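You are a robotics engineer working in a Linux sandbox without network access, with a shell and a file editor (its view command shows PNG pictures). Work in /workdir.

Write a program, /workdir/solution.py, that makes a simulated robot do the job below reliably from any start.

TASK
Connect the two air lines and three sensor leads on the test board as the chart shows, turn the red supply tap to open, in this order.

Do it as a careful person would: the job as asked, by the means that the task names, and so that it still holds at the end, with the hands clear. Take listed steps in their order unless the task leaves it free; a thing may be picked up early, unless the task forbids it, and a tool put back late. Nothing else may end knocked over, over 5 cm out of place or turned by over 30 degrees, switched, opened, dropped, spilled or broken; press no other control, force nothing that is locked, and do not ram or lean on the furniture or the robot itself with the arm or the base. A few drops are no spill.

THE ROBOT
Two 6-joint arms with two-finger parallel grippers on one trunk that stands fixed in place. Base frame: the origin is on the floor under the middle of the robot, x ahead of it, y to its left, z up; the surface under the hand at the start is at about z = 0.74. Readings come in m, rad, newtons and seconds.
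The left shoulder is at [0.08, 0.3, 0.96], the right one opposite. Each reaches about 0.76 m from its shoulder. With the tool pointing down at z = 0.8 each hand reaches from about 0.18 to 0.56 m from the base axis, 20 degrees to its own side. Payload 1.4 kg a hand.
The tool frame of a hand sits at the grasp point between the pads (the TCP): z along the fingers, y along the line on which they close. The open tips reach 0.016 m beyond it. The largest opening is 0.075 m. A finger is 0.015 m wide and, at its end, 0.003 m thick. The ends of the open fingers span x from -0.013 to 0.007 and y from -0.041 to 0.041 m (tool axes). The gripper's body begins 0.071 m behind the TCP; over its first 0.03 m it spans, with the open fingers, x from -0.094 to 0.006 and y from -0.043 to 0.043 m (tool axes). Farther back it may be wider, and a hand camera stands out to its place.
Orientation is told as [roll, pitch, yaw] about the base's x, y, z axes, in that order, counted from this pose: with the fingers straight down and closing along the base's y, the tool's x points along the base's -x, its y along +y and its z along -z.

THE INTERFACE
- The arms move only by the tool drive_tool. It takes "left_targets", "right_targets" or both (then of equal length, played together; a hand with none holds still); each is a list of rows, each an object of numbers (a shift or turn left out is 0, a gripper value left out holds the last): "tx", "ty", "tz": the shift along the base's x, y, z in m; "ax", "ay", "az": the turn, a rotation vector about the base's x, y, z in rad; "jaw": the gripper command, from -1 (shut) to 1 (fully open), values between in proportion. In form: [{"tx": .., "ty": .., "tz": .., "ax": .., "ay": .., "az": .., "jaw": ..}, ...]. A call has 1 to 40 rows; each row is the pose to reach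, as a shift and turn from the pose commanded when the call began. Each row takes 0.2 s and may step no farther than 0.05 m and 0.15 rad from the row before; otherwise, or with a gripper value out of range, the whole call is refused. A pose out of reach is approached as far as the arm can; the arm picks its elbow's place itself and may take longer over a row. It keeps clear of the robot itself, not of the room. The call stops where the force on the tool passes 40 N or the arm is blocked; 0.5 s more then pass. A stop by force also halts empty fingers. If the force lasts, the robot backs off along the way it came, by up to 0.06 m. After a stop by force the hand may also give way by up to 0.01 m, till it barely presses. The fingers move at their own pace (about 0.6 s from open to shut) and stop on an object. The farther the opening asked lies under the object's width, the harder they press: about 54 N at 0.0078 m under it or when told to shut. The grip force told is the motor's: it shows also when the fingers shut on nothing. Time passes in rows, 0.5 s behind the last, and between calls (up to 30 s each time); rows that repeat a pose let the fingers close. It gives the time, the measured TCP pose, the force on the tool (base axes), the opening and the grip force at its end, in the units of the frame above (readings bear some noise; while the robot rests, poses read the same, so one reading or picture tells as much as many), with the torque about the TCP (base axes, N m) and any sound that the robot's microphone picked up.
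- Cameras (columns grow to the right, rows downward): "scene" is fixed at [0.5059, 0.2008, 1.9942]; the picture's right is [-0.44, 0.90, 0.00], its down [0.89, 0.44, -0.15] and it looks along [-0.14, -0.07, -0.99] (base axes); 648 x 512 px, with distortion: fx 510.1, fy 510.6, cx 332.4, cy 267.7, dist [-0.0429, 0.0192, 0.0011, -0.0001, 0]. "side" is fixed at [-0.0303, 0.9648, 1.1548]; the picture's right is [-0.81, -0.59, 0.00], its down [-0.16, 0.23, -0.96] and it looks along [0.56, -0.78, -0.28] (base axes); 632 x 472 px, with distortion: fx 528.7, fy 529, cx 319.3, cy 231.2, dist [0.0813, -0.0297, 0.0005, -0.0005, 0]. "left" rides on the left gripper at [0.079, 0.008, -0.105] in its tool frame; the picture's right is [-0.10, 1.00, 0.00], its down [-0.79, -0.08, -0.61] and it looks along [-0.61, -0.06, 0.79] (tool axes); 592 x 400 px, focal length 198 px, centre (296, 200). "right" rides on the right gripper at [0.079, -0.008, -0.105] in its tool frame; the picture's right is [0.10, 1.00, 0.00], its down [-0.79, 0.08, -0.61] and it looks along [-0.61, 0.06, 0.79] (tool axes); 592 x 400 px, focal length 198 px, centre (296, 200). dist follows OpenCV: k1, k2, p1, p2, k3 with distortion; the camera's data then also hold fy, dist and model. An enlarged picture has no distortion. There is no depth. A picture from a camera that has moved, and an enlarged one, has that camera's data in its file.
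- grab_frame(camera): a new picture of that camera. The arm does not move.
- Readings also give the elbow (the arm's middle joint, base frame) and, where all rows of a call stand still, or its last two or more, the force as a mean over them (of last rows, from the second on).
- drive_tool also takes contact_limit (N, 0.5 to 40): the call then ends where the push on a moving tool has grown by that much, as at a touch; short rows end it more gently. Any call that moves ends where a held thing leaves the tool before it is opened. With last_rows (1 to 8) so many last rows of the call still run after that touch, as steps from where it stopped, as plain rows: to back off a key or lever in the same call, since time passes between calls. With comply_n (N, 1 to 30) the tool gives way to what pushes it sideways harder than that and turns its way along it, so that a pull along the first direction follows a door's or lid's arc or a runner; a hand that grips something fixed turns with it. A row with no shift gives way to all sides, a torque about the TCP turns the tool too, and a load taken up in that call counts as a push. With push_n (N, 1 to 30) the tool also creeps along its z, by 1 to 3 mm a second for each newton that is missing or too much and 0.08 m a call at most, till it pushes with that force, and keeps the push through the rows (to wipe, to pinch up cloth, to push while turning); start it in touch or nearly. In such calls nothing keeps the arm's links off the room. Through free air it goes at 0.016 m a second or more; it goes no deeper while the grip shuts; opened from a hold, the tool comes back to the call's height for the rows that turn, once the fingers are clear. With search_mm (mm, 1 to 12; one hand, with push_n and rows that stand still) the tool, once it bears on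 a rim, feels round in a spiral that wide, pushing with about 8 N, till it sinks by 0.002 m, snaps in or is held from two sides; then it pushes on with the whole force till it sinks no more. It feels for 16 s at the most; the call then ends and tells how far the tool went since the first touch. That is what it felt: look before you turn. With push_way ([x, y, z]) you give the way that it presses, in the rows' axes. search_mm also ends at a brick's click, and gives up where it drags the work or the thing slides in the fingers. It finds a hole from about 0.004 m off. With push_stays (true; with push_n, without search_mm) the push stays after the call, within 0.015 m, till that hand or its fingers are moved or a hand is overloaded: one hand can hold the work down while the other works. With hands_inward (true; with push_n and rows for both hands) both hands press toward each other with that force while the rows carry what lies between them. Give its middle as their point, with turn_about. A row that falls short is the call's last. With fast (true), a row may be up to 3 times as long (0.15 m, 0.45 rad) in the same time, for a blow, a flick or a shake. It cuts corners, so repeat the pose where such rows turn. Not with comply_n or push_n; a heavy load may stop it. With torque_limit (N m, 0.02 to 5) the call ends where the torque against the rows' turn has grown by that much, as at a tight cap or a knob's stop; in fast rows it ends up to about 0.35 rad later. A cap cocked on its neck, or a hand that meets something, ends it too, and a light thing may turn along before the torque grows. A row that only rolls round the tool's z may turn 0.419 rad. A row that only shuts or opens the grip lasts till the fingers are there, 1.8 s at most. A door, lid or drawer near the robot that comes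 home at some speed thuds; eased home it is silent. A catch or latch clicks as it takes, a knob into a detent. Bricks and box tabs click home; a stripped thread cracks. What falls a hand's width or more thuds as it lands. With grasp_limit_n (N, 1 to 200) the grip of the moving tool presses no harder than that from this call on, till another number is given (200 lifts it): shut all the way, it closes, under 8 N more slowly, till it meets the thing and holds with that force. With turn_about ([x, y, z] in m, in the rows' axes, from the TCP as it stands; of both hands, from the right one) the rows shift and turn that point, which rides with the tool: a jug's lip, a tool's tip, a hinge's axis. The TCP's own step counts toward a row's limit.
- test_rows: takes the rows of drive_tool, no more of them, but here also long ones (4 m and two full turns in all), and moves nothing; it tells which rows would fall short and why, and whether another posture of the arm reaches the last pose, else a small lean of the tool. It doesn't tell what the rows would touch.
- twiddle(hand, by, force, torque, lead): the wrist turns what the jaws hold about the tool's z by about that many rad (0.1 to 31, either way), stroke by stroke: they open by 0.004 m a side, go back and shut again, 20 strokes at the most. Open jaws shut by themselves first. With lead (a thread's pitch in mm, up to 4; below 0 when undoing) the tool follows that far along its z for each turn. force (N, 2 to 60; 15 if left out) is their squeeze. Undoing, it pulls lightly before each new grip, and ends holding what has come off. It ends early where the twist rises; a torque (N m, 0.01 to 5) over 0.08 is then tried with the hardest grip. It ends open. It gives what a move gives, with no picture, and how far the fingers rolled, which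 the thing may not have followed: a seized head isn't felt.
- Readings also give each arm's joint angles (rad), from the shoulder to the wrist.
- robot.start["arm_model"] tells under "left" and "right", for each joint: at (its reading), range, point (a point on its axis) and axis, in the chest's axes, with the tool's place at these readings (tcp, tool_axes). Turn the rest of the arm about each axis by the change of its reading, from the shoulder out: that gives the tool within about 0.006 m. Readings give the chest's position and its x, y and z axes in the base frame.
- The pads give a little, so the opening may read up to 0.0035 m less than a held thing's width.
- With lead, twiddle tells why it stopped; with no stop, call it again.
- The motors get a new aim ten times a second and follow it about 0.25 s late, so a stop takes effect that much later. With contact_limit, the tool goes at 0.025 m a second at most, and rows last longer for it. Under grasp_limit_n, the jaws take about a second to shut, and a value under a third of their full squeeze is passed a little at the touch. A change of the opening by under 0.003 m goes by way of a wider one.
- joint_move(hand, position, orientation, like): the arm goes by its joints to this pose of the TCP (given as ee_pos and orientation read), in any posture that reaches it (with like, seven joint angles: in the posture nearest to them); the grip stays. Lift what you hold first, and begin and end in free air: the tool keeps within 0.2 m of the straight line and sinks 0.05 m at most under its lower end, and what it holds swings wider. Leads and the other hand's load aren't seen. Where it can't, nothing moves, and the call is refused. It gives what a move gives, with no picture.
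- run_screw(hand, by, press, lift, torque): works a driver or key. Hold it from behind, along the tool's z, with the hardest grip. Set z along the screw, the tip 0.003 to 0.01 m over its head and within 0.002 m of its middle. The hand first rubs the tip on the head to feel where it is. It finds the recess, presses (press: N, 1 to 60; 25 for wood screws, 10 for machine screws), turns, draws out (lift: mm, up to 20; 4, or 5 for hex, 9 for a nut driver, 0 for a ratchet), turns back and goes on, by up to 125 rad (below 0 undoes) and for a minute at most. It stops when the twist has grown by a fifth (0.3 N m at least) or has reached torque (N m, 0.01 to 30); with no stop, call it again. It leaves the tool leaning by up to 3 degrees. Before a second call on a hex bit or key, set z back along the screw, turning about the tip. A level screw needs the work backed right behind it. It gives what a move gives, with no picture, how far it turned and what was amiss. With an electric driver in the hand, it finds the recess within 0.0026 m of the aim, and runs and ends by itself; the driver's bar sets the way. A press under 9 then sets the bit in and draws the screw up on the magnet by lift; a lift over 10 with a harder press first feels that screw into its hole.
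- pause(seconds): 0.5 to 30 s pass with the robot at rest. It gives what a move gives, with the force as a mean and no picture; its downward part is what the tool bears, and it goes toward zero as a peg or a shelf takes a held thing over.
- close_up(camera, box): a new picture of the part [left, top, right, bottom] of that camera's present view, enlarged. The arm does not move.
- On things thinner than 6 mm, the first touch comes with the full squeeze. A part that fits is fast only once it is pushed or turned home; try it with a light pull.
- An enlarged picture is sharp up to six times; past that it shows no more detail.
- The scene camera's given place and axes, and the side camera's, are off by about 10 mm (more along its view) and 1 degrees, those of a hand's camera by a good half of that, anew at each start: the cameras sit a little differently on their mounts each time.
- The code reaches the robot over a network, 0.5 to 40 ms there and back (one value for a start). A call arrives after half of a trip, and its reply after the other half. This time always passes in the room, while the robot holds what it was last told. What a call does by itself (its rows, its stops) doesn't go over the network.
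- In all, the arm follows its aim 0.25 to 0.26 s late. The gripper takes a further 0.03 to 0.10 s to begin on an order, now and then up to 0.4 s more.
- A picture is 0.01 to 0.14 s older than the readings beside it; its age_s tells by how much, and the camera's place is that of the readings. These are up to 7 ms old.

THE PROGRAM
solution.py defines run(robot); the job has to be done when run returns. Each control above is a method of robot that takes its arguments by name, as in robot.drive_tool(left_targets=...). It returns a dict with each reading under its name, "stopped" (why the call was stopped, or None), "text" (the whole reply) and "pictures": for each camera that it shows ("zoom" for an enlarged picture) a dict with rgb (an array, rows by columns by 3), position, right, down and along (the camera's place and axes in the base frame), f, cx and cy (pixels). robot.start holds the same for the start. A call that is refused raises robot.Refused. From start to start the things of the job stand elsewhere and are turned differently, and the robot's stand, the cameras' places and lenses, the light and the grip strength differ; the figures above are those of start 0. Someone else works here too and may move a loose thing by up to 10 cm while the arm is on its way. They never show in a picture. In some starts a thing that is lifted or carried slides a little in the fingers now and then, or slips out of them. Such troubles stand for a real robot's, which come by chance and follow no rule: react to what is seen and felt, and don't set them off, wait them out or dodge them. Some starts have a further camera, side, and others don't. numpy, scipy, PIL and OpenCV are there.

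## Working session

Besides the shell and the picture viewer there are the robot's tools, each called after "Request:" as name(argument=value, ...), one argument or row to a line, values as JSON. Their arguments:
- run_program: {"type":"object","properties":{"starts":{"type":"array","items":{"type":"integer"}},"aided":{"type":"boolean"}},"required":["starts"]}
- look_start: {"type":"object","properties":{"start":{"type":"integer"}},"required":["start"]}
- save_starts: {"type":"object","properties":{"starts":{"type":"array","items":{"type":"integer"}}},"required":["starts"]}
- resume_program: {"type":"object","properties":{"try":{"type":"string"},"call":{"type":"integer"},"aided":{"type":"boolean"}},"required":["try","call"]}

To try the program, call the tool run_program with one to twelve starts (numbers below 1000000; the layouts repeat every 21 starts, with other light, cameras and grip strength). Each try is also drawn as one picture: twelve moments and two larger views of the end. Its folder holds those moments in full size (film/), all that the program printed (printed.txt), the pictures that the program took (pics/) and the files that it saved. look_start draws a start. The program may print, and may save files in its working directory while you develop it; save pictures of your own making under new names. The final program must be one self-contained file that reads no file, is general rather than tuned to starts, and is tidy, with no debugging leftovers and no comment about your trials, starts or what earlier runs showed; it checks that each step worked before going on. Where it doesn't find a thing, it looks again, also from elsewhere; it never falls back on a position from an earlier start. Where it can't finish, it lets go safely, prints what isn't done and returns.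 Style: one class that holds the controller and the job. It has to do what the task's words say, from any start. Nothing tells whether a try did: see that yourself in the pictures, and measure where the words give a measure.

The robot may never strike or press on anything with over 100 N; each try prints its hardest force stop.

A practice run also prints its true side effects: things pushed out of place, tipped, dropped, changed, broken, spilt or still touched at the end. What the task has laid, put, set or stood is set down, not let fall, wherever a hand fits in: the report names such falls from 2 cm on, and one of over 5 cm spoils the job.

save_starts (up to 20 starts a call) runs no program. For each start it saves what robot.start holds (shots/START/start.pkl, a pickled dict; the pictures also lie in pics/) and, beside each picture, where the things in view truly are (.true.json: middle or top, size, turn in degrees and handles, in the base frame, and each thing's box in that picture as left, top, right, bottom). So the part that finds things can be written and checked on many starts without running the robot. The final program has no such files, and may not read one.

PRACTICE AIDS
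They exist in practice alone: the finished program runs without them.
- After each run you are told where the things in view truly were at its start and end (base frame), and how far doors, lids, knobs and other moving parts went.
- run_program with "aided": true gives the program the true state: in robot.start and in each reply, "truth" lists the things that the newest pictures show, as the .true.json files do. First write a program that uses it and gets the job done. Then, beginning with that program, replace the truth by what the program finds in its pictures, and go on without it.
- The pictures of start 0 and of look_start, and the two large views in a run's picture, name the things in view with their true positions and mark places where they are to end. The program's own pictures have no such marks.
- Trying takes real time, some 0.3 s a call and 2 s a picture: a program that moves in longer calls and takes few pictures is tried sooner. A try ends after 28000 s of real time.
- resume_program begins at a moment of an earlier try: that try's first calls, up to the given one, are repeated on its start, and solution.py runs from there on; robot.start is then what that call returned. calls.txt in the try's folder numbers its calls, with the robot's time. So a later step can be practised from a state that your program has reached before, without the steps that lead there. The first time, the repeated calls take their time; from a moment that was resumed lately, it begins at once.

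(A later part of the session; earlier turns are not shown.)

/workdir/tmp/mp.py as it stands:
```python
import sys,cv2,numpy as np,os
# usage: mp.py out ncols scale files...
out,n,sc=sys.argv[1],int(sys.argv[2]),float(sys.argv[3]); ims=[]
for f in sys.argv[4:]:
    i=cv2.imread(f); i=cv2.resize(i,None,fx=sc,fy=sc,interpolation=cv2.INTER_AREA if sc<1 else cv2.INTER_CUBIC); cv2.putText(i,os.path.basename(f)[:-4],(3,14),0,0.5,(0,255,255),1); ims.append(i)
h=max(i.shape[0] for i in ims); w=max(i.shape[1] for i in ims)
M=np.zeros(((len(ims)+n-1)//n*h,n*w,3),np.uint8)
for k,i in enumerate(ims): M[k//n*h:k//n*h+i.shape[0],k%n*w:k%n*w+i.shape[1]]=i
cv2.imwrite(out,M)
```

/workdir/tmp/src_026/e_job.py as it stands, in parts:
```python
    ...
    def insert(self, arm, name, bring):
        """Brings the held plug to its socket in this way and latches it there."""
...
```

```bash
cd /workdir; cat > tmp/sum.sh <<'E'
#!/bin/bash
for d in "$@"; do echo -n "== ${d##*/}: "; grep -v '^~' $d/log.txt | grep '=====\|SETBACK\|SEATED\|CRASH\|TAP\|gave\|left the tool\|passed its limit\|pulled' | sed 's/^c\([0-9]*\) t[0-9]*/\1/; s/ ===== / /; s/SEATED.*/|/; s/\[0.00 0.00\] //; s/ 74[0-9]\]/]/; s/ *$//; s/TEXT (stopped in row [0-9]* //; s/ hoist$/ H/; s/ drag$//; s/\(blue\|red\|yellow\|green\|grey\) \([A-Z]\)/\2/; s/\] \(-\?[0-9]*\)\.[0-9]*/] \1/' | cut -c1-110 | tr '\n' ';' ; echo -n " presses:"; grep -v '^~' $d/log.txt | awk '/=====/{printf "%s ", n; n=0} / pressed 12/{n++} END{print n}'; done
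E
tmp/sum.sh runs/026_start*
```

```text
== 026_start1: 35 B [494 498] 27 H;63 SHUT [396 239] 26;122 A [539 410] -57 [0.66 0.00] H;182 OPEN [343 300 750] 79;218 |;252 JAW [442 -306] 20 H;304 X1 [356 -370] -55;345 END [409 -494] -1 H;384 X3 [332 -365] -50;413 CAP [591 -371] 29 H;447 X2 [346 -286] -50;488 |;515 TAP True; presses: 1 4 3 1 3 1 1 1 1 1
== 026_start14: 34 A [514 504] -12 H;70 OPEN [281 458] 69;108 B [535 659 751] -36 H;113 SETBACK the fingers do not get round the red plug;121 B [535 658 751] -36 H;125 SETBACK the fingers do not get round the red plug;133 TUG red [520 678] -33 rest 25 clutter 0 [14.0 16.0 0.0] ((592 676 747 -37) (562 636 747 -37));153 B [373 520] -10 H;192 SHUT [285 420] 56;227 |;262 CAP [575 -295] 0 H;299 X2 [357 -189] -49;351 JAW [547 -180] -32 H;383 X1 [367 37] 53;431 END [604 -449] 17 [0.00 0.36] H;463 X3 [360 -299] -50;553 |;572 SETBACK the tap is not to be seen;581 SETBACK the tap is not to be seen;590 SETBACK the tap is not to be seen;593 TAP False; presses: 1 1 0 0 0 1 1 1 1 1 1 1 3
== 026_start15: 35 B [437 638] -8 H;89 SHUT [349 395] 55;130 A [597 498] 33 [0.25 0.00] H;164 OPEN [334 472] 75;203 |;237 CAP [565 -226] -25 H;274 X2 [363 -178] -47;304 END [490 -358] -22 [0.00 0.35] H;332 SETBACK the grey plug sits badly in the fingers;335 (right hand): the force on the tool passed its limit at 40 N (the readings are from after the stop));347 END [398 -209] -15 H;360 SETBACK the grey plug sits badly in the fingers;375 END [362 -213] -10 H;399 SETBACK the grey plug sits badly in the fingers;414 END [392 -182] -14 H;453 X3 [359 -296] -44;516 JAW [584 -177] -25 H;567 UNPLUG JAW [28.0 0.0 0.0] ((203 -215 682 -56) (433 -46 783 0));575 pulled 16 [91.4 15.4 11.1] snappop;617 X1 [271 -273] -119 [0.00 0.15] drag regrip;637 X1 [319 -267] -89;683 |;710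 TAP True; presses: 3 1 1 1 1 1 0 0 0 1 2 1 1 0 1
== 026_start19: 35 B [606 540 750] 42 H;69 SHUT [300 311] 62;105 A [478 431] -74 H;136 OPEN [302 347] 60;181 |;217 CAP [377 -322] -2 H;258 X2 [332 -297] -51;294 JAW [619 -259] -2 H;324 X1 [314 -338 750] -59;350 END [592 -522] 16 H;356 (right hand): the held thing left the tool);357 SETBACK the fingers do not hold the grey lead;364 END [585 -516] -0 H;396 X3 [335 -430] -54;445 |;472 TAP True; presses: 1 1 1 1 1 1 1 1 0 1 1
== 026_start3: 35 B [401 522] -0 [0.00 0.42] H;48 SETBACK the red plug sits badly in the fingers;65 B [359 392] 23 H;97 SHUT [319 353] 61;146 A [529 459] -4 [0.10 0.04] H;189 OPEN [318 405] 58;233 |;264 JAW [352 -256] 3 H;298 X1 [325 -295] -48;331 CAP [482 -323] 17 H;373 X2 [333 -247] -51;408 END [506 -507] 6 [0.00 0.56] H;438 X3 [308 -300] -69;484 |;511 TAP True; presses: 0 1 1 2 1 1 1 1 1 1 1
== 026_start4: 30 A [376 406] -2 [0.02 0.00] H;67 UNPLUG A [28.0 0.0 0.0] ((436 241 782 0) (422 224 747 14));75 pulled 16 [99 -13 27] snappop;102 UNPLUG A [28.0 0.0 0.0] ((436 241 782 -1) (418 283 748 39));113 SETBACK the fingers do not hold the blue lead;119 UNPLUG A [28.0 0.0 0.0] ((436 241 781 0) (418 283 748 39));126 SETBACK the blue plug is not where it was;132 UNPLUG A [28.0 0.0 0.0] ((436 241 781 0) (418 283 748 39));144 pulled 16 [100 -11 24] snappop;167 UNPLUG A [28.0 0.0 0.0] ((435 241 781 -1) (413 286 748 40));175 pulled 16 [82.8 -8.2 23.1] snappop;202 B [508 528] 10 H;250 SHUT [308 354] 62;298 OPEN [393 282] 45 [0.00 0.08];337 |;372 JAW [410 -228] 19 H;400 X1 [353 -301] -51;450 CAP [537 -294] -21 [0.00 0.66] H;483 X2 [350 -200] -70;605 END [654 -332] -39 H;639 X3 [368 -349] -111;685 |;712 TAP True; presses: 1 1 0 0 1 1 2 2 1 1 1 1 5 1 1
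== 026_start5: 30 B [497 583] 4 [0.15 0.99] H;71 SHUT [356 386] 64 [0.16 0.06];95 SETBACK the red plug sits badly in the fingers;105 SHUT [421 411] 44 [0.16 0.07];134 A [547 496] -17 [0.54 0.96] H;164 OPEN [365 446] 58 [0.33 0.21];201 |;235 JAW [547 -184] -6 H;268 X1 [373 -281 752] -75 [0.00 0.05];304 CAP [458 -290] -17 H;335 X2 [398 -213] -51;365 END [629 -340] -5 H;394 X3 [396 -300] -64;447 |;466 SETBACK the tap is not to be seen;483 TAP True; presses: 1 0 1 1 1 1 1 1 1 1 1
== 026_start6: 34 B [541 458] 5 H;68 SHUT [399 230] 20;100 A [598 384] 20 [0.06 0.00] H;175 UNPLUG A [28.0 0.0 0.0] ((436 191 782 0) (261 153 533 255));179 SETBACK the blue plug is not where it was;205 UNPLUG A [28.0 0.0 0.0] ((436 191 782 0) (261 153 533 255));209 SETBACK the blue plug is not where it was;238 UNPLUG A [28.0 0.0 0.0] ((436 191 782 0) (261 153 533 255));242 SETBACK the blue plug is not where it was;272 UNPLUG A [28.0 0.0 0.0] ((436 191 782 0) (261 153 533 255));276 SETBACK the blue plug is not where it was;306 UNPLUG A [28.0 0.0 0.0] ((436 191 782 0) (261 153 533 255));310 SETBACK the blue plug is not where it was;338 UNPLUG A [28.0 0.0 0.0] ((436 191 782 0) (261 153 533 255));342 SETBACK the blue plug is not where it was;372 UNPLUG A [28.0 0.0 0.0] ((436 191 782 0) (261 153 533 255));376 SETBACK the blue plug is not where it was;405 UNPLUG A [28.0 0.0 0.0] ((436 191 782 0) (261 153 533 255));409 SETBACK the blue plug is not where it was;413 |;446 CAP [472 -368] 4 H;480 X2 [336 -286] -48;513 JAW [594 -270] -16 H;545 X1 [336 -364] -58;582 END [358 -519] 17 H;614 X3 [330 -377] -47;654 |;655 TAP False; presses: 1 1 3 0 0 0 0 0 0 0 0 1 1 1 1 1 1
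```

```bash
cd /workdir && cat > tmp/land.py <<'E'
import sys,re
for d in sys.argv[1:]:
    L=[l.lstrip('~').split(' ',2) for l in open(d+'/log.txt') if l.count(' ')>2]
    for i,(c,t,s) in enumerate(L):
        if s.startswith('hoist'):
            head=[x[2] for x in L[:i] if x[2].startswith('=====')][-1].split()[1:3]
            car=[x[2] for x in L[i:i+14] if x[2].startswith('carried')][:3]
            after=[x[2] for x in L[i:i+60] if x[2].startswith('snap')][:1]
            def free(s):
                P=[tuple(map(int,m)) for m in re.findall(r'\((-?\d+) (-?\d+) (-?\d+) (-?\d+)\)',s)]
                return '%d,%d,%d|%d'%min(P,key=lambda p:p[2]) if len(P)==2 else '?'
            print(d[-7:],*head,s[6:s.index(']')-3]+']',*[free(x) for x in car+after],sep='  ')
E
python3 tmp/land.py runs/026_start*; grep -h 'tap' runs/026_start14/log.txt runs/026_start5/log.txt | cut -c1-120 | head -12; grep -B1 'sits badly' runs/026_start*/log.txt | grep held | cut -c1-170
```

```text
_start1  red  B  [358 429 ]  404,465,947|177  295,421,853|173  392,249,748|22  394,249,748|26
_start1  blue  A  [398 489 ]  430,416,1062|17  331,459,854|24  349,316,751|231  331,322,751|262
_start1  yellow  JAW  [370 -447 ]  429,-309,923|182  336,-463,839|172  354,-382,748|-56  354,-382,748|-56
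_start1  grey  END  [390 -487 ]  382,-469,925|169  357,-493,840|171  331,-376,748|-51  332,-375,748|-51
_start1  green  CAP  [391 -387 ]  462,-358,929|177  360,-389,834|175  346,-295,748|-54  345,-296,748|-51
start14  blue  A  [329 579 ]  442,488,937|185  300,579,849|194  299,470,748|63  301,468,748|68
start14  red  B  [349 539 ]  370,531,935|192  317,541,853|192  307,428,748|59  308,427,748|56
start14  green  CAP  [387 -282 ]  443,-294,932|179  351,-295,838|182  356,-205,748|-51  355,-205,748|-51
start14  yellow  JAW  [385 -342 ]  407,-206,933|232  359,-327,835|215  325,10,748|50  368,42,748|52
start14  grey  END  [384 -383 ]  388,-456,949|173  347,-375,837|177  360,-312,748|-53  360,-312,748|-52
start15  red  B  [437 574 ]  339,595,941|193  373,577,844|186  341,409,748|49  343,406,748|55
start15  blue  A  [396 574 ]  419,480,949|202  344,598,842|204  322,486,748|66  323,485,748|75
start15  green  CAP  [415 -271 ]  459,-228,933|186  381,-268,838|186  363,-185,748|-48  363,-185,748|-47
start15  grey  END  [395 -392 ]  438,-308,931|175  345,-396,842|175  361,-301,748|-51
start15  grey  END  [395 -392 ]  389,-205,929|188  355,-378,847|173  342,-289,748|-49
start15  grey  END  [395 -392 ]  349,-191,929|201  368,-403,843|187  349,-286,748|-50
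start15  grey  END  [395 -392 ]  395,-194,927|198  358,-393,841|181  363,-301,748|-48  362,-302,748|-45
start15  yellow  JAW  [395 -352 ]  382,-193,945|206  361,-331,840|189  201,-225,687|-50  203,-215,682|-56
start15  UNPLUG  JAW  [395 -352 ]  343,-59,930|220  357,-354,853|198  328,-292,748|-54  255,-285,748|242
start19  red  B  [367 426 ]  441,502,946|201  334,440,851|198  321,331,748|57  322,330,748|63
start19  blue  A  [365 466 ]  462,446,934|181  340,480,846|183  323,367,748|55  326,366,748|61
start19  green  CAP  [375 -390 ]  384,-312,924|180  364,-385,845|175  349,-306,748|-54  348,-307,748|-52
start19  yellow  JAW  [375 -430 ]  435,-279,938|217  325,-428,839|206  331,-349,749|114  331,-349,751|109
start19  grey  END  [375 -491 ]  609,-511,748|-1  350,-433,748|-53
start19  grey  END  [375 -491 ]  454,-465,934|169  363,-493,836|166  351,-432,748|-59  350,-433,748|-53
_start3  red  B  [344 489 ]  372,534,948|191  291,490,863|188  302,374,748|66  325,361,748|61
_start3  red  B  [384 489 ]  355,419,945|171  348,492,859|175  322,363,748|54  325,361,748|61
_start3  blue  A  [383 570 ]  440,440,939|183  344,570,843|190  324,413,748|52  326,412,748|58
_start3  yellow  JAW  [368 -399 ]  382,-279,923|190  349,-389,842|176  350,-303,748|-52  350,-303,748|-49
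_start3  green  CAP  [368 -339 ]  491,-327,921|183  340,-329,837|180  358,-256,748|-53  358,-256,748|-51
_start3  grey  END  [368 -440 ]  449,-461,928|-18  360,-424,838|-20  331,-313,748|111  330,-313,748|110
_start4  blue  A  [376 542 ]  375,384,934|194  357,516,849|207  401,233,748|12  422,224,747|14
_start4  UNPLUG  A  [376 522 ]  306,229,943|180  360,499,844|206  395,288,748|32  418,283,748|39
_start4  UNPLUG  A  [376 522 ]  300,231,941|181  354,499,854|207  385,293,748|32  412,286,748|40
_start4  UNPLUG  A  [376 522 ]  320,225,941|183  348,491,852|209  379,303,748|38  411,295,748|46
_start4  red  B  [376 482 ]  420,515,940|190  337,496,850|189  320,371,748|56  322,368,748|62
_start4  yellow  JAW  [396 -398 ]  384,-225,926|189  355,-406,840|177  348,-310,748|-54  348,-311,748|-51
_start4  green  CAP  [396 -338 ]  475,-274,933|7  345,-328,837|4  343,-214,748|115  341,-213,748|109
_start4  grey  END  [396 -438 ]  462,-357,966|209  357,-485,864|207  351,-360,748|249  351,-360,748|250
_start5  red  B  [393 496 ]  400,555,943|182  356,503,850|177  360,400,748|59  363,398,748|64
_start5  blue  A  [432 576 ]  429,472,943|184  386,580,841|186  373,456,748|54  374,455,748|58
_start5  yellow  JAW  [406 -366 ]  459,-207,931|187  384,-366,836|177  384,-298,752|215  384,-298,752|215
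_start5  green  CAP  [424 -286 ]  458,-293,921|185  397,-291,838|186  416,-226,748|-51  416,-226,748|-51
_start5  grey  END  [424 -386 ]  485,-344,936|186  400,-384,833|183  409,-312,748|-67  410,-312,748|-65
_start6  red  B  [392 436 ]  439,433,941|180  323,449,852|180  394,234,748|16  405,231,748|19
_start6  blue  A  [391 497 ]  428,346,944|141  340,463,847|154  236,169,502|223  261,153,533|255
_start6  green  CAP  [380 -390 ]  477,-370,924|180  342,-396,838|177  349,-294,748|-52  349,-295,748|-48
_start6  yellow  JAW  [379 -450 ]  482,-298,933|182  352,-460,836|170  350,-373,748|-62  348,-374,748|-58
_start6  grey  END  [379 -490 ]  397,-514,924|164  326,-491,840|164  346,-385,748|-52  346,-385,748|-48
c568 t889<255> tap [484 272 838] 0.0337 0.853 (((0.494 0.265 0.834) 0))
c568 t889 tap on board [43.4 -0.1 55.4] -0.642
c570 t893<256> tap [483 276 839] -0.149 0.794 (((0.494 0.265 0.834) 0))
c572 t895<257> tap [483 279 841] -5.54 0.265 (((0.494 0.265 0.834) 0))
c572 t895 SETBACK the tap is not to be seen
c577 t902<259> tap [484 272 840] 0.502 0.824 (((0.494 0.265 0.834) 0))
c577 t902 tap on board [42.3 -0.2 56.6] 0.0052
c579 t906<260> tap [483 276 840] 0.00221 0.676 (((0.494 0.265 0.834) 0))
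c581 t908<261> tap [483 278 841] -5.4 0.353 (((0.494 0.265 0.834) 0))
c581 t908 SETBACK the tap is not to be seen
c586 t915<263> tap [484 272 840] 0.24 0.824 (((0.494 0.265 0.834) 0))
c586 t915 tap on board [42.4 -0.2 56.4] -0.277
runs/026_start15/log.txt-c332 t509<144> held [6.5 -0.2 8.1] 26.8 was [6.5 -0.2 8.1] 26.9 0.0736 0.438 13.4
runs/026_start15/log.txt-c360 t580<155> held [5.8 -0.1 9.9] 26.3 was [6.5 0.0 10.1] 28.4 0.15 0.375 13.4
runs/026_start15/log.txt-c399 t660<172> held [5.3 -0.3 9.2] 26.1 was [5.1 -0.3 9.1] 26.2 0.0946 0.353 13.5
runs/026_start3/log.txt-c48 t86<18> held [4.9 -0.2 7.8] 25.9 was [6.5 0.0 8.8] 26.9 0.0137 0.0769 13.5
runs/026_start5/log.txt-c95 t147<41> held [4.6 -0.3 10.8] 27.3 was [4.6 -0.3 10.9] 27 0.148 0.412 13.4
```

```bash
cd /workdir && sed -i '/self.sight_tap(arm, middle, angle)  #dbg/d' src/e_job.py; grep -h ' held ' runs/026_start15/log.txt | sed -n 5,16p | cut -c1-120; python3 tmp/mp.py tmp/o.png 3 0.8 runs/026_start15/d1{44,55,72}_held.jpg runs/026_start3/d018_held.jpg runs/026_start5/d041_held.jpg runs/026_start6/d0*_lost.jpg 2>&1 | tail -1; python3 tmp/mp.py tmp/o.png 3 0.8 runs/026_start15/d1{44,55,72}_held.jpg runs/026_start3/d018_held.jpg runs/026_start5/d041_held.jpg $(ls runs/026_start6/d*_lost.jpg | head -1)
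```

```text
c110 t155<46> held [5.9 -0.3 9.7] 27.4 was [5.8 -0.2 9.6] 27.8 0.377 0.824 13.4
c149 t228<61> held [11.2 -0.1 10.9] 23.8 was [10.6 0.0 10.3] 25 0.712 0.826 13.5
c174 t270<71> held [5.3 -0.2 9.4] 27.2 was [5.4 -0.0 9.5] 27.5 0.335 0.882 13.4
c250 t385<105> held [6.5 -0.1 10.5] 28.5 was [6.8 -0.0 10.7] 27.9 0.434 0.812 13.2
c261 t391<111> held [6.5 -0.1 10.3] 29.5 was [6.5 -0.1 10.5] 28.5 0.36 0.75 13.2
c284 t432<120> held [7.0 0.1 8.0] 28.8 was [8.1 0.0 8.9] 26.5 0.34 0.824 13.6
c321 t502<138> held [6.5 -0.2 8.1] 26.9 was [7.3 -0.0 8.6] 27.3 0.135 0.562 13.4
c332 t509<144> held [6.5 -0.2 8.1] 26.8 was [6.5 -0.2 8.1] 26.9 0.0736 0.438 13.4
c360 t580<155> held [5.8 -0.1 9.9] 26.3 was [6.5 0.0 10.1] 28.4 0.15 0.375 13.4
c388 t653<166> held [5.1 -0.3 9.1] 26.2 was [5.6 0.0 9.2] 27.6 0.165 0.529 13.5
c399 t660<172> held [5.3 -0.3 9.2] 26.1 was [5.1 -0.3 9.1] 26.2 0.0946 0.353 13.5
c427 t733<183> held [7.3 0.1 10.2] 25.7 was [7.2 0.0 10.0] 27.4 0.371 0.588 13.7
```

View /workdir/tmp/o.png

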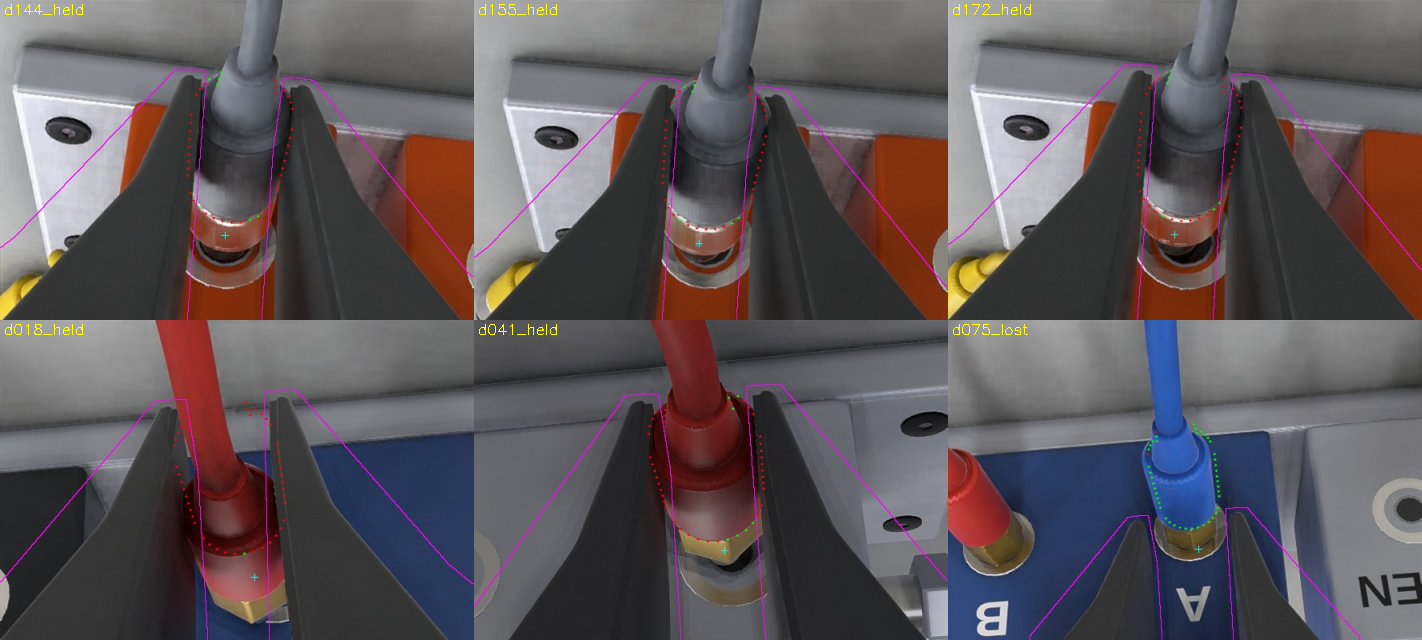

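```bash
cd /workdir && awk '{c=substr($1,2+($1~/^~/))+0} c>=318 && c<=337' runs/026_start15/log.txt | grep -v ' board ' | cut -c1-170; echo; awk '{c=substr($1,2+($1~/^~/))+0} c>=318 && c<=332' runs/026_start15/log.txt | grep ' board ' | cut -c1-170; for d in runs/026_start*; do grep -c ' tip ' $d/log.txt; done | tr '\n' ' '
```

```text
c318 t501 carried ((399 -102 794 0) (361 -301 748 -51))
c321 t502<138> held [6.5 -0.2 8.1] 26.9 was [7.3 -0.0 8.6] 27.3 0.135 0.562 13.4
c322 t502 tip [-5.7 -0.0 1.4] [0.70 0.51]
c324 t504 tip [-2.0 -1.3 -1.2] [0.82 0.16]
c326 t505 tip [-1.8 -1.3 -1.3] [0.90 -0.04]
c328 t506 tip [-1.8 -1.2 -1.2] [0.86 -0.47]
c330 t508 tip [-1.7 -1.0 -1.2] [0.84 -1.14]
c332 t509<144> held [6.5 -0.2 8.1] 26.8 was [6.5 -0.2 8.1] 26.9 0.0736 0.438 13.4
c332 t509 SETBACK the grey plug sits badly in the fingers
c332 t509 rest [392 -210 741] 0
c332 t509 lane 0 2 0.475
c333 t516 carried ((401 -204 770 0) (360 -301 748 -39))
c335 t519 TEXT (stopped in row 1 (right hand): the force on the tool passed its limit at 40 N (the readings are from after the stop))
~c336 t521 corrected 12 [0.0 0.4 -0.4 -2.0 2.1 -0.1 -0.5 -1.0 0.3] [465 262 781] -0.341 [0.48 0.42 0.64 0.62 0.42 0.53]

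c319 t501<137> board 110 0.873 [-1.9 0.4 -0.6] [-0.38 -0.05 -0.34]
~c322 t502<139> board 99 0.868 [0.22 -0.72 -0.58] [-0.40 -0.12 -0.57]
~c324 t504<140> board 99 0.876 [0.12 -0.63 -0.18] [-0.41 -0.12 -0.52]
~c326 t505<141> board 101 0.918 [-0.46 1.11 0.24] [-0.45 -0.14 -0.44]
~c328 t506<142> board 100 0.893 [-0.30 0.84 -0.14] [-0.48 -0.07 -0.31]
~c330 t508<143> board 102 0.927 [-0.05 0.33 -0.06] [-0.41 -0.11 -0.24]
57 58 78 43 58 94 50 42 
```

```bash
cd /workdir && python3 - <<'E'
import sys; sys.path.insert(0,'tmp'); from raw import raw
import numpy as np
R=raw('runs/026_start15')
for c in range(329,338):
    n,k,r=R[c]
    if n=='drive_tool': print(c,len(k['right_targets']),{a:round(b,3) for a,b in k['right_targets'][-1].items()},r['right_ee_pos'],r['right_wrist_force'],r['right_width'],r['stopped'],[t['centre'] for t in r['truth'] if 'grey sensor plug' in t['name']][:1])
print()
for d in ('026_start1','026_start3','026_start4','026_start5','026_start14','026_start15','026_start19','026_start6'):
    R=raw('runs/'+d); F=[(round(np.linalg.norm(r[h+'_wrist_force'])),c) for c,(n,k,r) in R.items() if n=='drive_tool' for h in ('left','right')]
    print(d,sorted(F)[::-1][:6])
E
```

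```text
329 4 {'tx': 0.0, 'ty': 0.001, 'tz': 0.001, 'ax': -0.006, 'ay': 0.009, 'az': 0.002} [0.4066, -0.1054, 0.7882] [-5.0, -3.1, -0.2] 0.0134 None [[0.423, -0.103, 0.781]]
331 4 {'tx': 0.001, 'ty': 0.0, 'tz': 0.001, 'ax': -0.006, 'ay': 0.011, 'az': 0.001} [0.4073, -0.1044, 0.7898] [-4.6, -3.6, 1.0] 0.0134 None [[0.423, -0.102, 0.782]]
333 32 {'tx': -0.023, 'ty': -0.104, 'tz': -0.005, 'ax': 0.066, 'ay': -0.064, 'az': -0.003} [0.3851, -0.2063, 0.7763] [2.8, 2.3, -1.8] 0.0134 None [[0.401, -0.204, 0.77]]
334 9 {'tx': -0.01, 'ty': -0.002, 'tz': -0.042, 'ax': -0.021, 'ay': 0.044, 'az': -0.007} [0.3826, -0.2064, 0.7536] [-2.6, -0.5, 10.2] 0.0134 None [[0.4, -0.205, 0.748]]
335 4 {'tx': 0.0, 'ty': 0.0, 'tz': 0.0, 'ax': 0.0, 'ay': 0.0, 'az': 0.0, 'jaw': -0.253} [0.3843, -0.2056, 0.7529] [-1.8, -0.4, 1.7] 0.0235 stopped in row 1 (right hand): the force on the tool passed its limit at 40 N (the readings are from after the stop); the commanded pose is now the measured one [[0.401, -0.206, 0.748]]
336 6 {'tx': -0.015, 'ty': 0.0, 'tz': 0.031, 'ax': -0.004, 'ay': 0.007, 'az': -0.004} [0.3722, -0.2061, 0.7799] [3.5, 0.2, -3.4] 0.0234 None [[0.4, -0.207, 0.748]]
337 7 {'tx': 0.01, 'ty': 0.002, 'tz': 0.097, 'ax': 0.013, 'ay': -0.027, 'az': 0.009} [0.374, -0.2063, 0.8673] [0.1, -1.1, -3.5] 0.0234 None [[0.4, -0.207, 0.748]]

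026_start1 [(26, 332), (22, 401), (15, 88), (14, 373), (14, 330), (13, 463)]
026_start3 [(24, 321), (23, 399), (21, 461), (15, 397), (13, 427), (13, 131)]
026_start4 [(27, 426), (24, 662), (21, 593), (18, 512), (18, 424), (17, 567)]
026_start5 [(25, 424), (24, 326), (18, 292), (15, 354), (14, 383), (13, 324)]
026_start14 [(24, 318), (24, 290), (23, 530), (22, 370), (17, 484), (16, 316)]
026_start15 [(28, 660), (26, 503), (23, 596), (23, 546), (18, 658), (18, 483)]
026_start19 [(24, 279), (23, 422), (23, 341), (15, 313), (14, 385), (14, 277)]
026_start6 [(25, 573), (24, 631), (23, 500), (15, 571), (13, 629), (13, 603)]
```

```bash
cd /workdir && grep -n 'hoist\|carried' runs/026_start4/log.txt | head -5 | cut -c1-100; python3 - <<'E'
import re
L=[l for l in open('runs/026_start4/log.txt') if 'carried' in l]
print([l.split()[0] for l in L[:3]])
E
```

```text
23:c30 t40 ===== blue A [376 406 747] -2.52 [0.02 0.00] hoist 
27:c35 t47 hoist [376 542 748] 0.0931
29:c37 t61 carried ((401 412 1349 7) (375 384 934 194))
31:c38 t67 carried ((394 550 1258 17) (357 516 849 207))
32:c41 t85 carried ((391 239 793 -1) (401 233 748 12))
['c37', 'c38', 'c41']
```

```bash
cd /workdir && python3 tmp/mk_replay.py runs/026_start4 38 41 blue 6 scene
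```

```text
81
```

Request:
resume_program(
  try="026_start4",
  call=38,
  aided=true,
)

```text
start 4: the program ran to its end; ended at 91 s after 28 calls; force stops 0; side effects: tr blue line a is still touched; picture: runs/027_start4/film.png
truly, at the start (base frame, m): blue air line middle [0.276, 0.385, 0.744]; blue air plug middle [0.399, 0.404, 0.747], turned -93.0 degrees; blue air plug middle [0.396, 0.355, 0.747], turned -93.0 degrees; red air line middle [0.407, 0.531, 0.744]; red air plug middle [0.522, 0.577, 0.747], turned -80.0 degrees; red air plug middle [0.531, 0.527, 0.747], turned -80.0 degrees; yellow sensor lead middle [0.304, -0.284, 0.743]; yellow sensor plug middle [0.408, -0.221, 0.747], turned -70.0 degrees; yellow sensor plug middle [0.425, -0.268, 0.747], turned -70.0 degrees; green sensor lead middle [0.403, -0.313, 0.744]; green sensor plug middle [0.525, -0.307, 0.747], turned -99.0 degrees; green sensor plug middle [0.516, -0.357, 0.747], turned -100.0 degrees; grey sensor lead middle [0.544, -0.376, 0.743]; grey sensor plug middle [0.65, -0.339, 0.747], turned -130.0 degrees; grey sensor plug middle [0.618, -0.377, 0.747], turned -130.0 degrees; red supply tap middle [0.494, 0.215, 0.834], turned to 0.0 degrees (shut 0.0, open 90.0)
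truly, at the end (base frame, m): blue air line middle [0.28, 0.237, 0.759]; blue air plug middle [0.391, 0.24, 0.794], turned -91.0 degrees; blue air plug middle [0.377, 0.309, 0.748], turned -47.0 degrees; red air line middle [0.407, 0.531, 0.744]; red air plug middle [0.522, 0.577, 0.747], turned -80.0 degrees; red air plug middle [0.531, 0.527, 0.747], turned -80.0 degrees; yellow sensor lead middle [0.304, -0.284, 0.743]; yellow sensor plug middle [0.408, -0.221, 0.747], turned -70.0 degrees; yellow sensor plug middle [0.425, -0.268, 0.747], turned -70.0 degrees; green sensor lead middle [0.403, -0.313, 0.744]; green sensor plug middle [0.525, -0.307, 0.747], turned -99.0 degrees; green sensor plug middle [0.516, -0.357, 0.747], turned -100.0 degrees; grey sensor lead middle [0.544, -0.376, 0.743]; grey sensor plug middle [0.65, -0.339, 0.747], turned -130.0 degrees; grey sensor plug middle [0.618, -0.377, 0.747], turned -130.0 degrees; red supply tap middle [0.494, 0.215, 0.834], turned to 0.0 degrees (shut 0.0, open 90.0)
truly, parts that move: red supply tap turns from 0 (shut) to 90 (open) degrees: 0 at the start, 0 to 0 on the way, 0 at the end
```

```bash
cd /workdir && cat runs/027_start4/log.txt; python3 - <<'E'
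import cv2,glob,numpy as np
fs=sorted(glob.glob('runs/027_start4/x*.png'))
ims=[cv2.resize(cv2.imread(f)[130:512,80:460],None,fx=0.8,fy=0.8) for f in fs[:15]]
while len(ims)<15: ims.append(ims[0]*0)
cv2.imwrite('tmp/o.png',np.vstack([np.hstack(ims[i:i+5]) for i in range(0,15,5)]))
E
```

```text
0 68.6 [(393, 518, 1223, 16), (346, 473, 817, 26)]
6 70.4 [(394, 487, 1185, 14), (341, 453, 783, 26)]
12 72.2 [(393, 452, 1153, 11), (332, 424, 770, 33)]
18 73.9 [(393, 420, 1119, 9), (328, 416, 769, 52)]
24 75.7 [(394, 386, 1083, 6), (331, 399, 766, 88)]
30 77.5 [(397, 352, 1047, 3), (335, 389, 763, 108)]
36 79.5 [(394, 317, 1010, 0), (342, 369, 758, 133)]
42 81.3 [(392, 283, 976, 177), (385, 341, 753, 156)]
48 83.1 [(392, 250, 942, 174), (386, 328, 751, 177)]
54 84.9 [(390, 239, 904, 175), (386, 322, 749, 31)]
60 86.7 [(389, 240, 864, 178), (382, 309, 748, 42)]
66 88.5 [(390, 240, 830, 179), (381, 309, 748, 44)]
72 90.2 [(391, 240, 796, 179), (378, 309, 748, 42)]
78 91.4 [(391, 240, 794, 179), (377, 309, 748, 43)]
```

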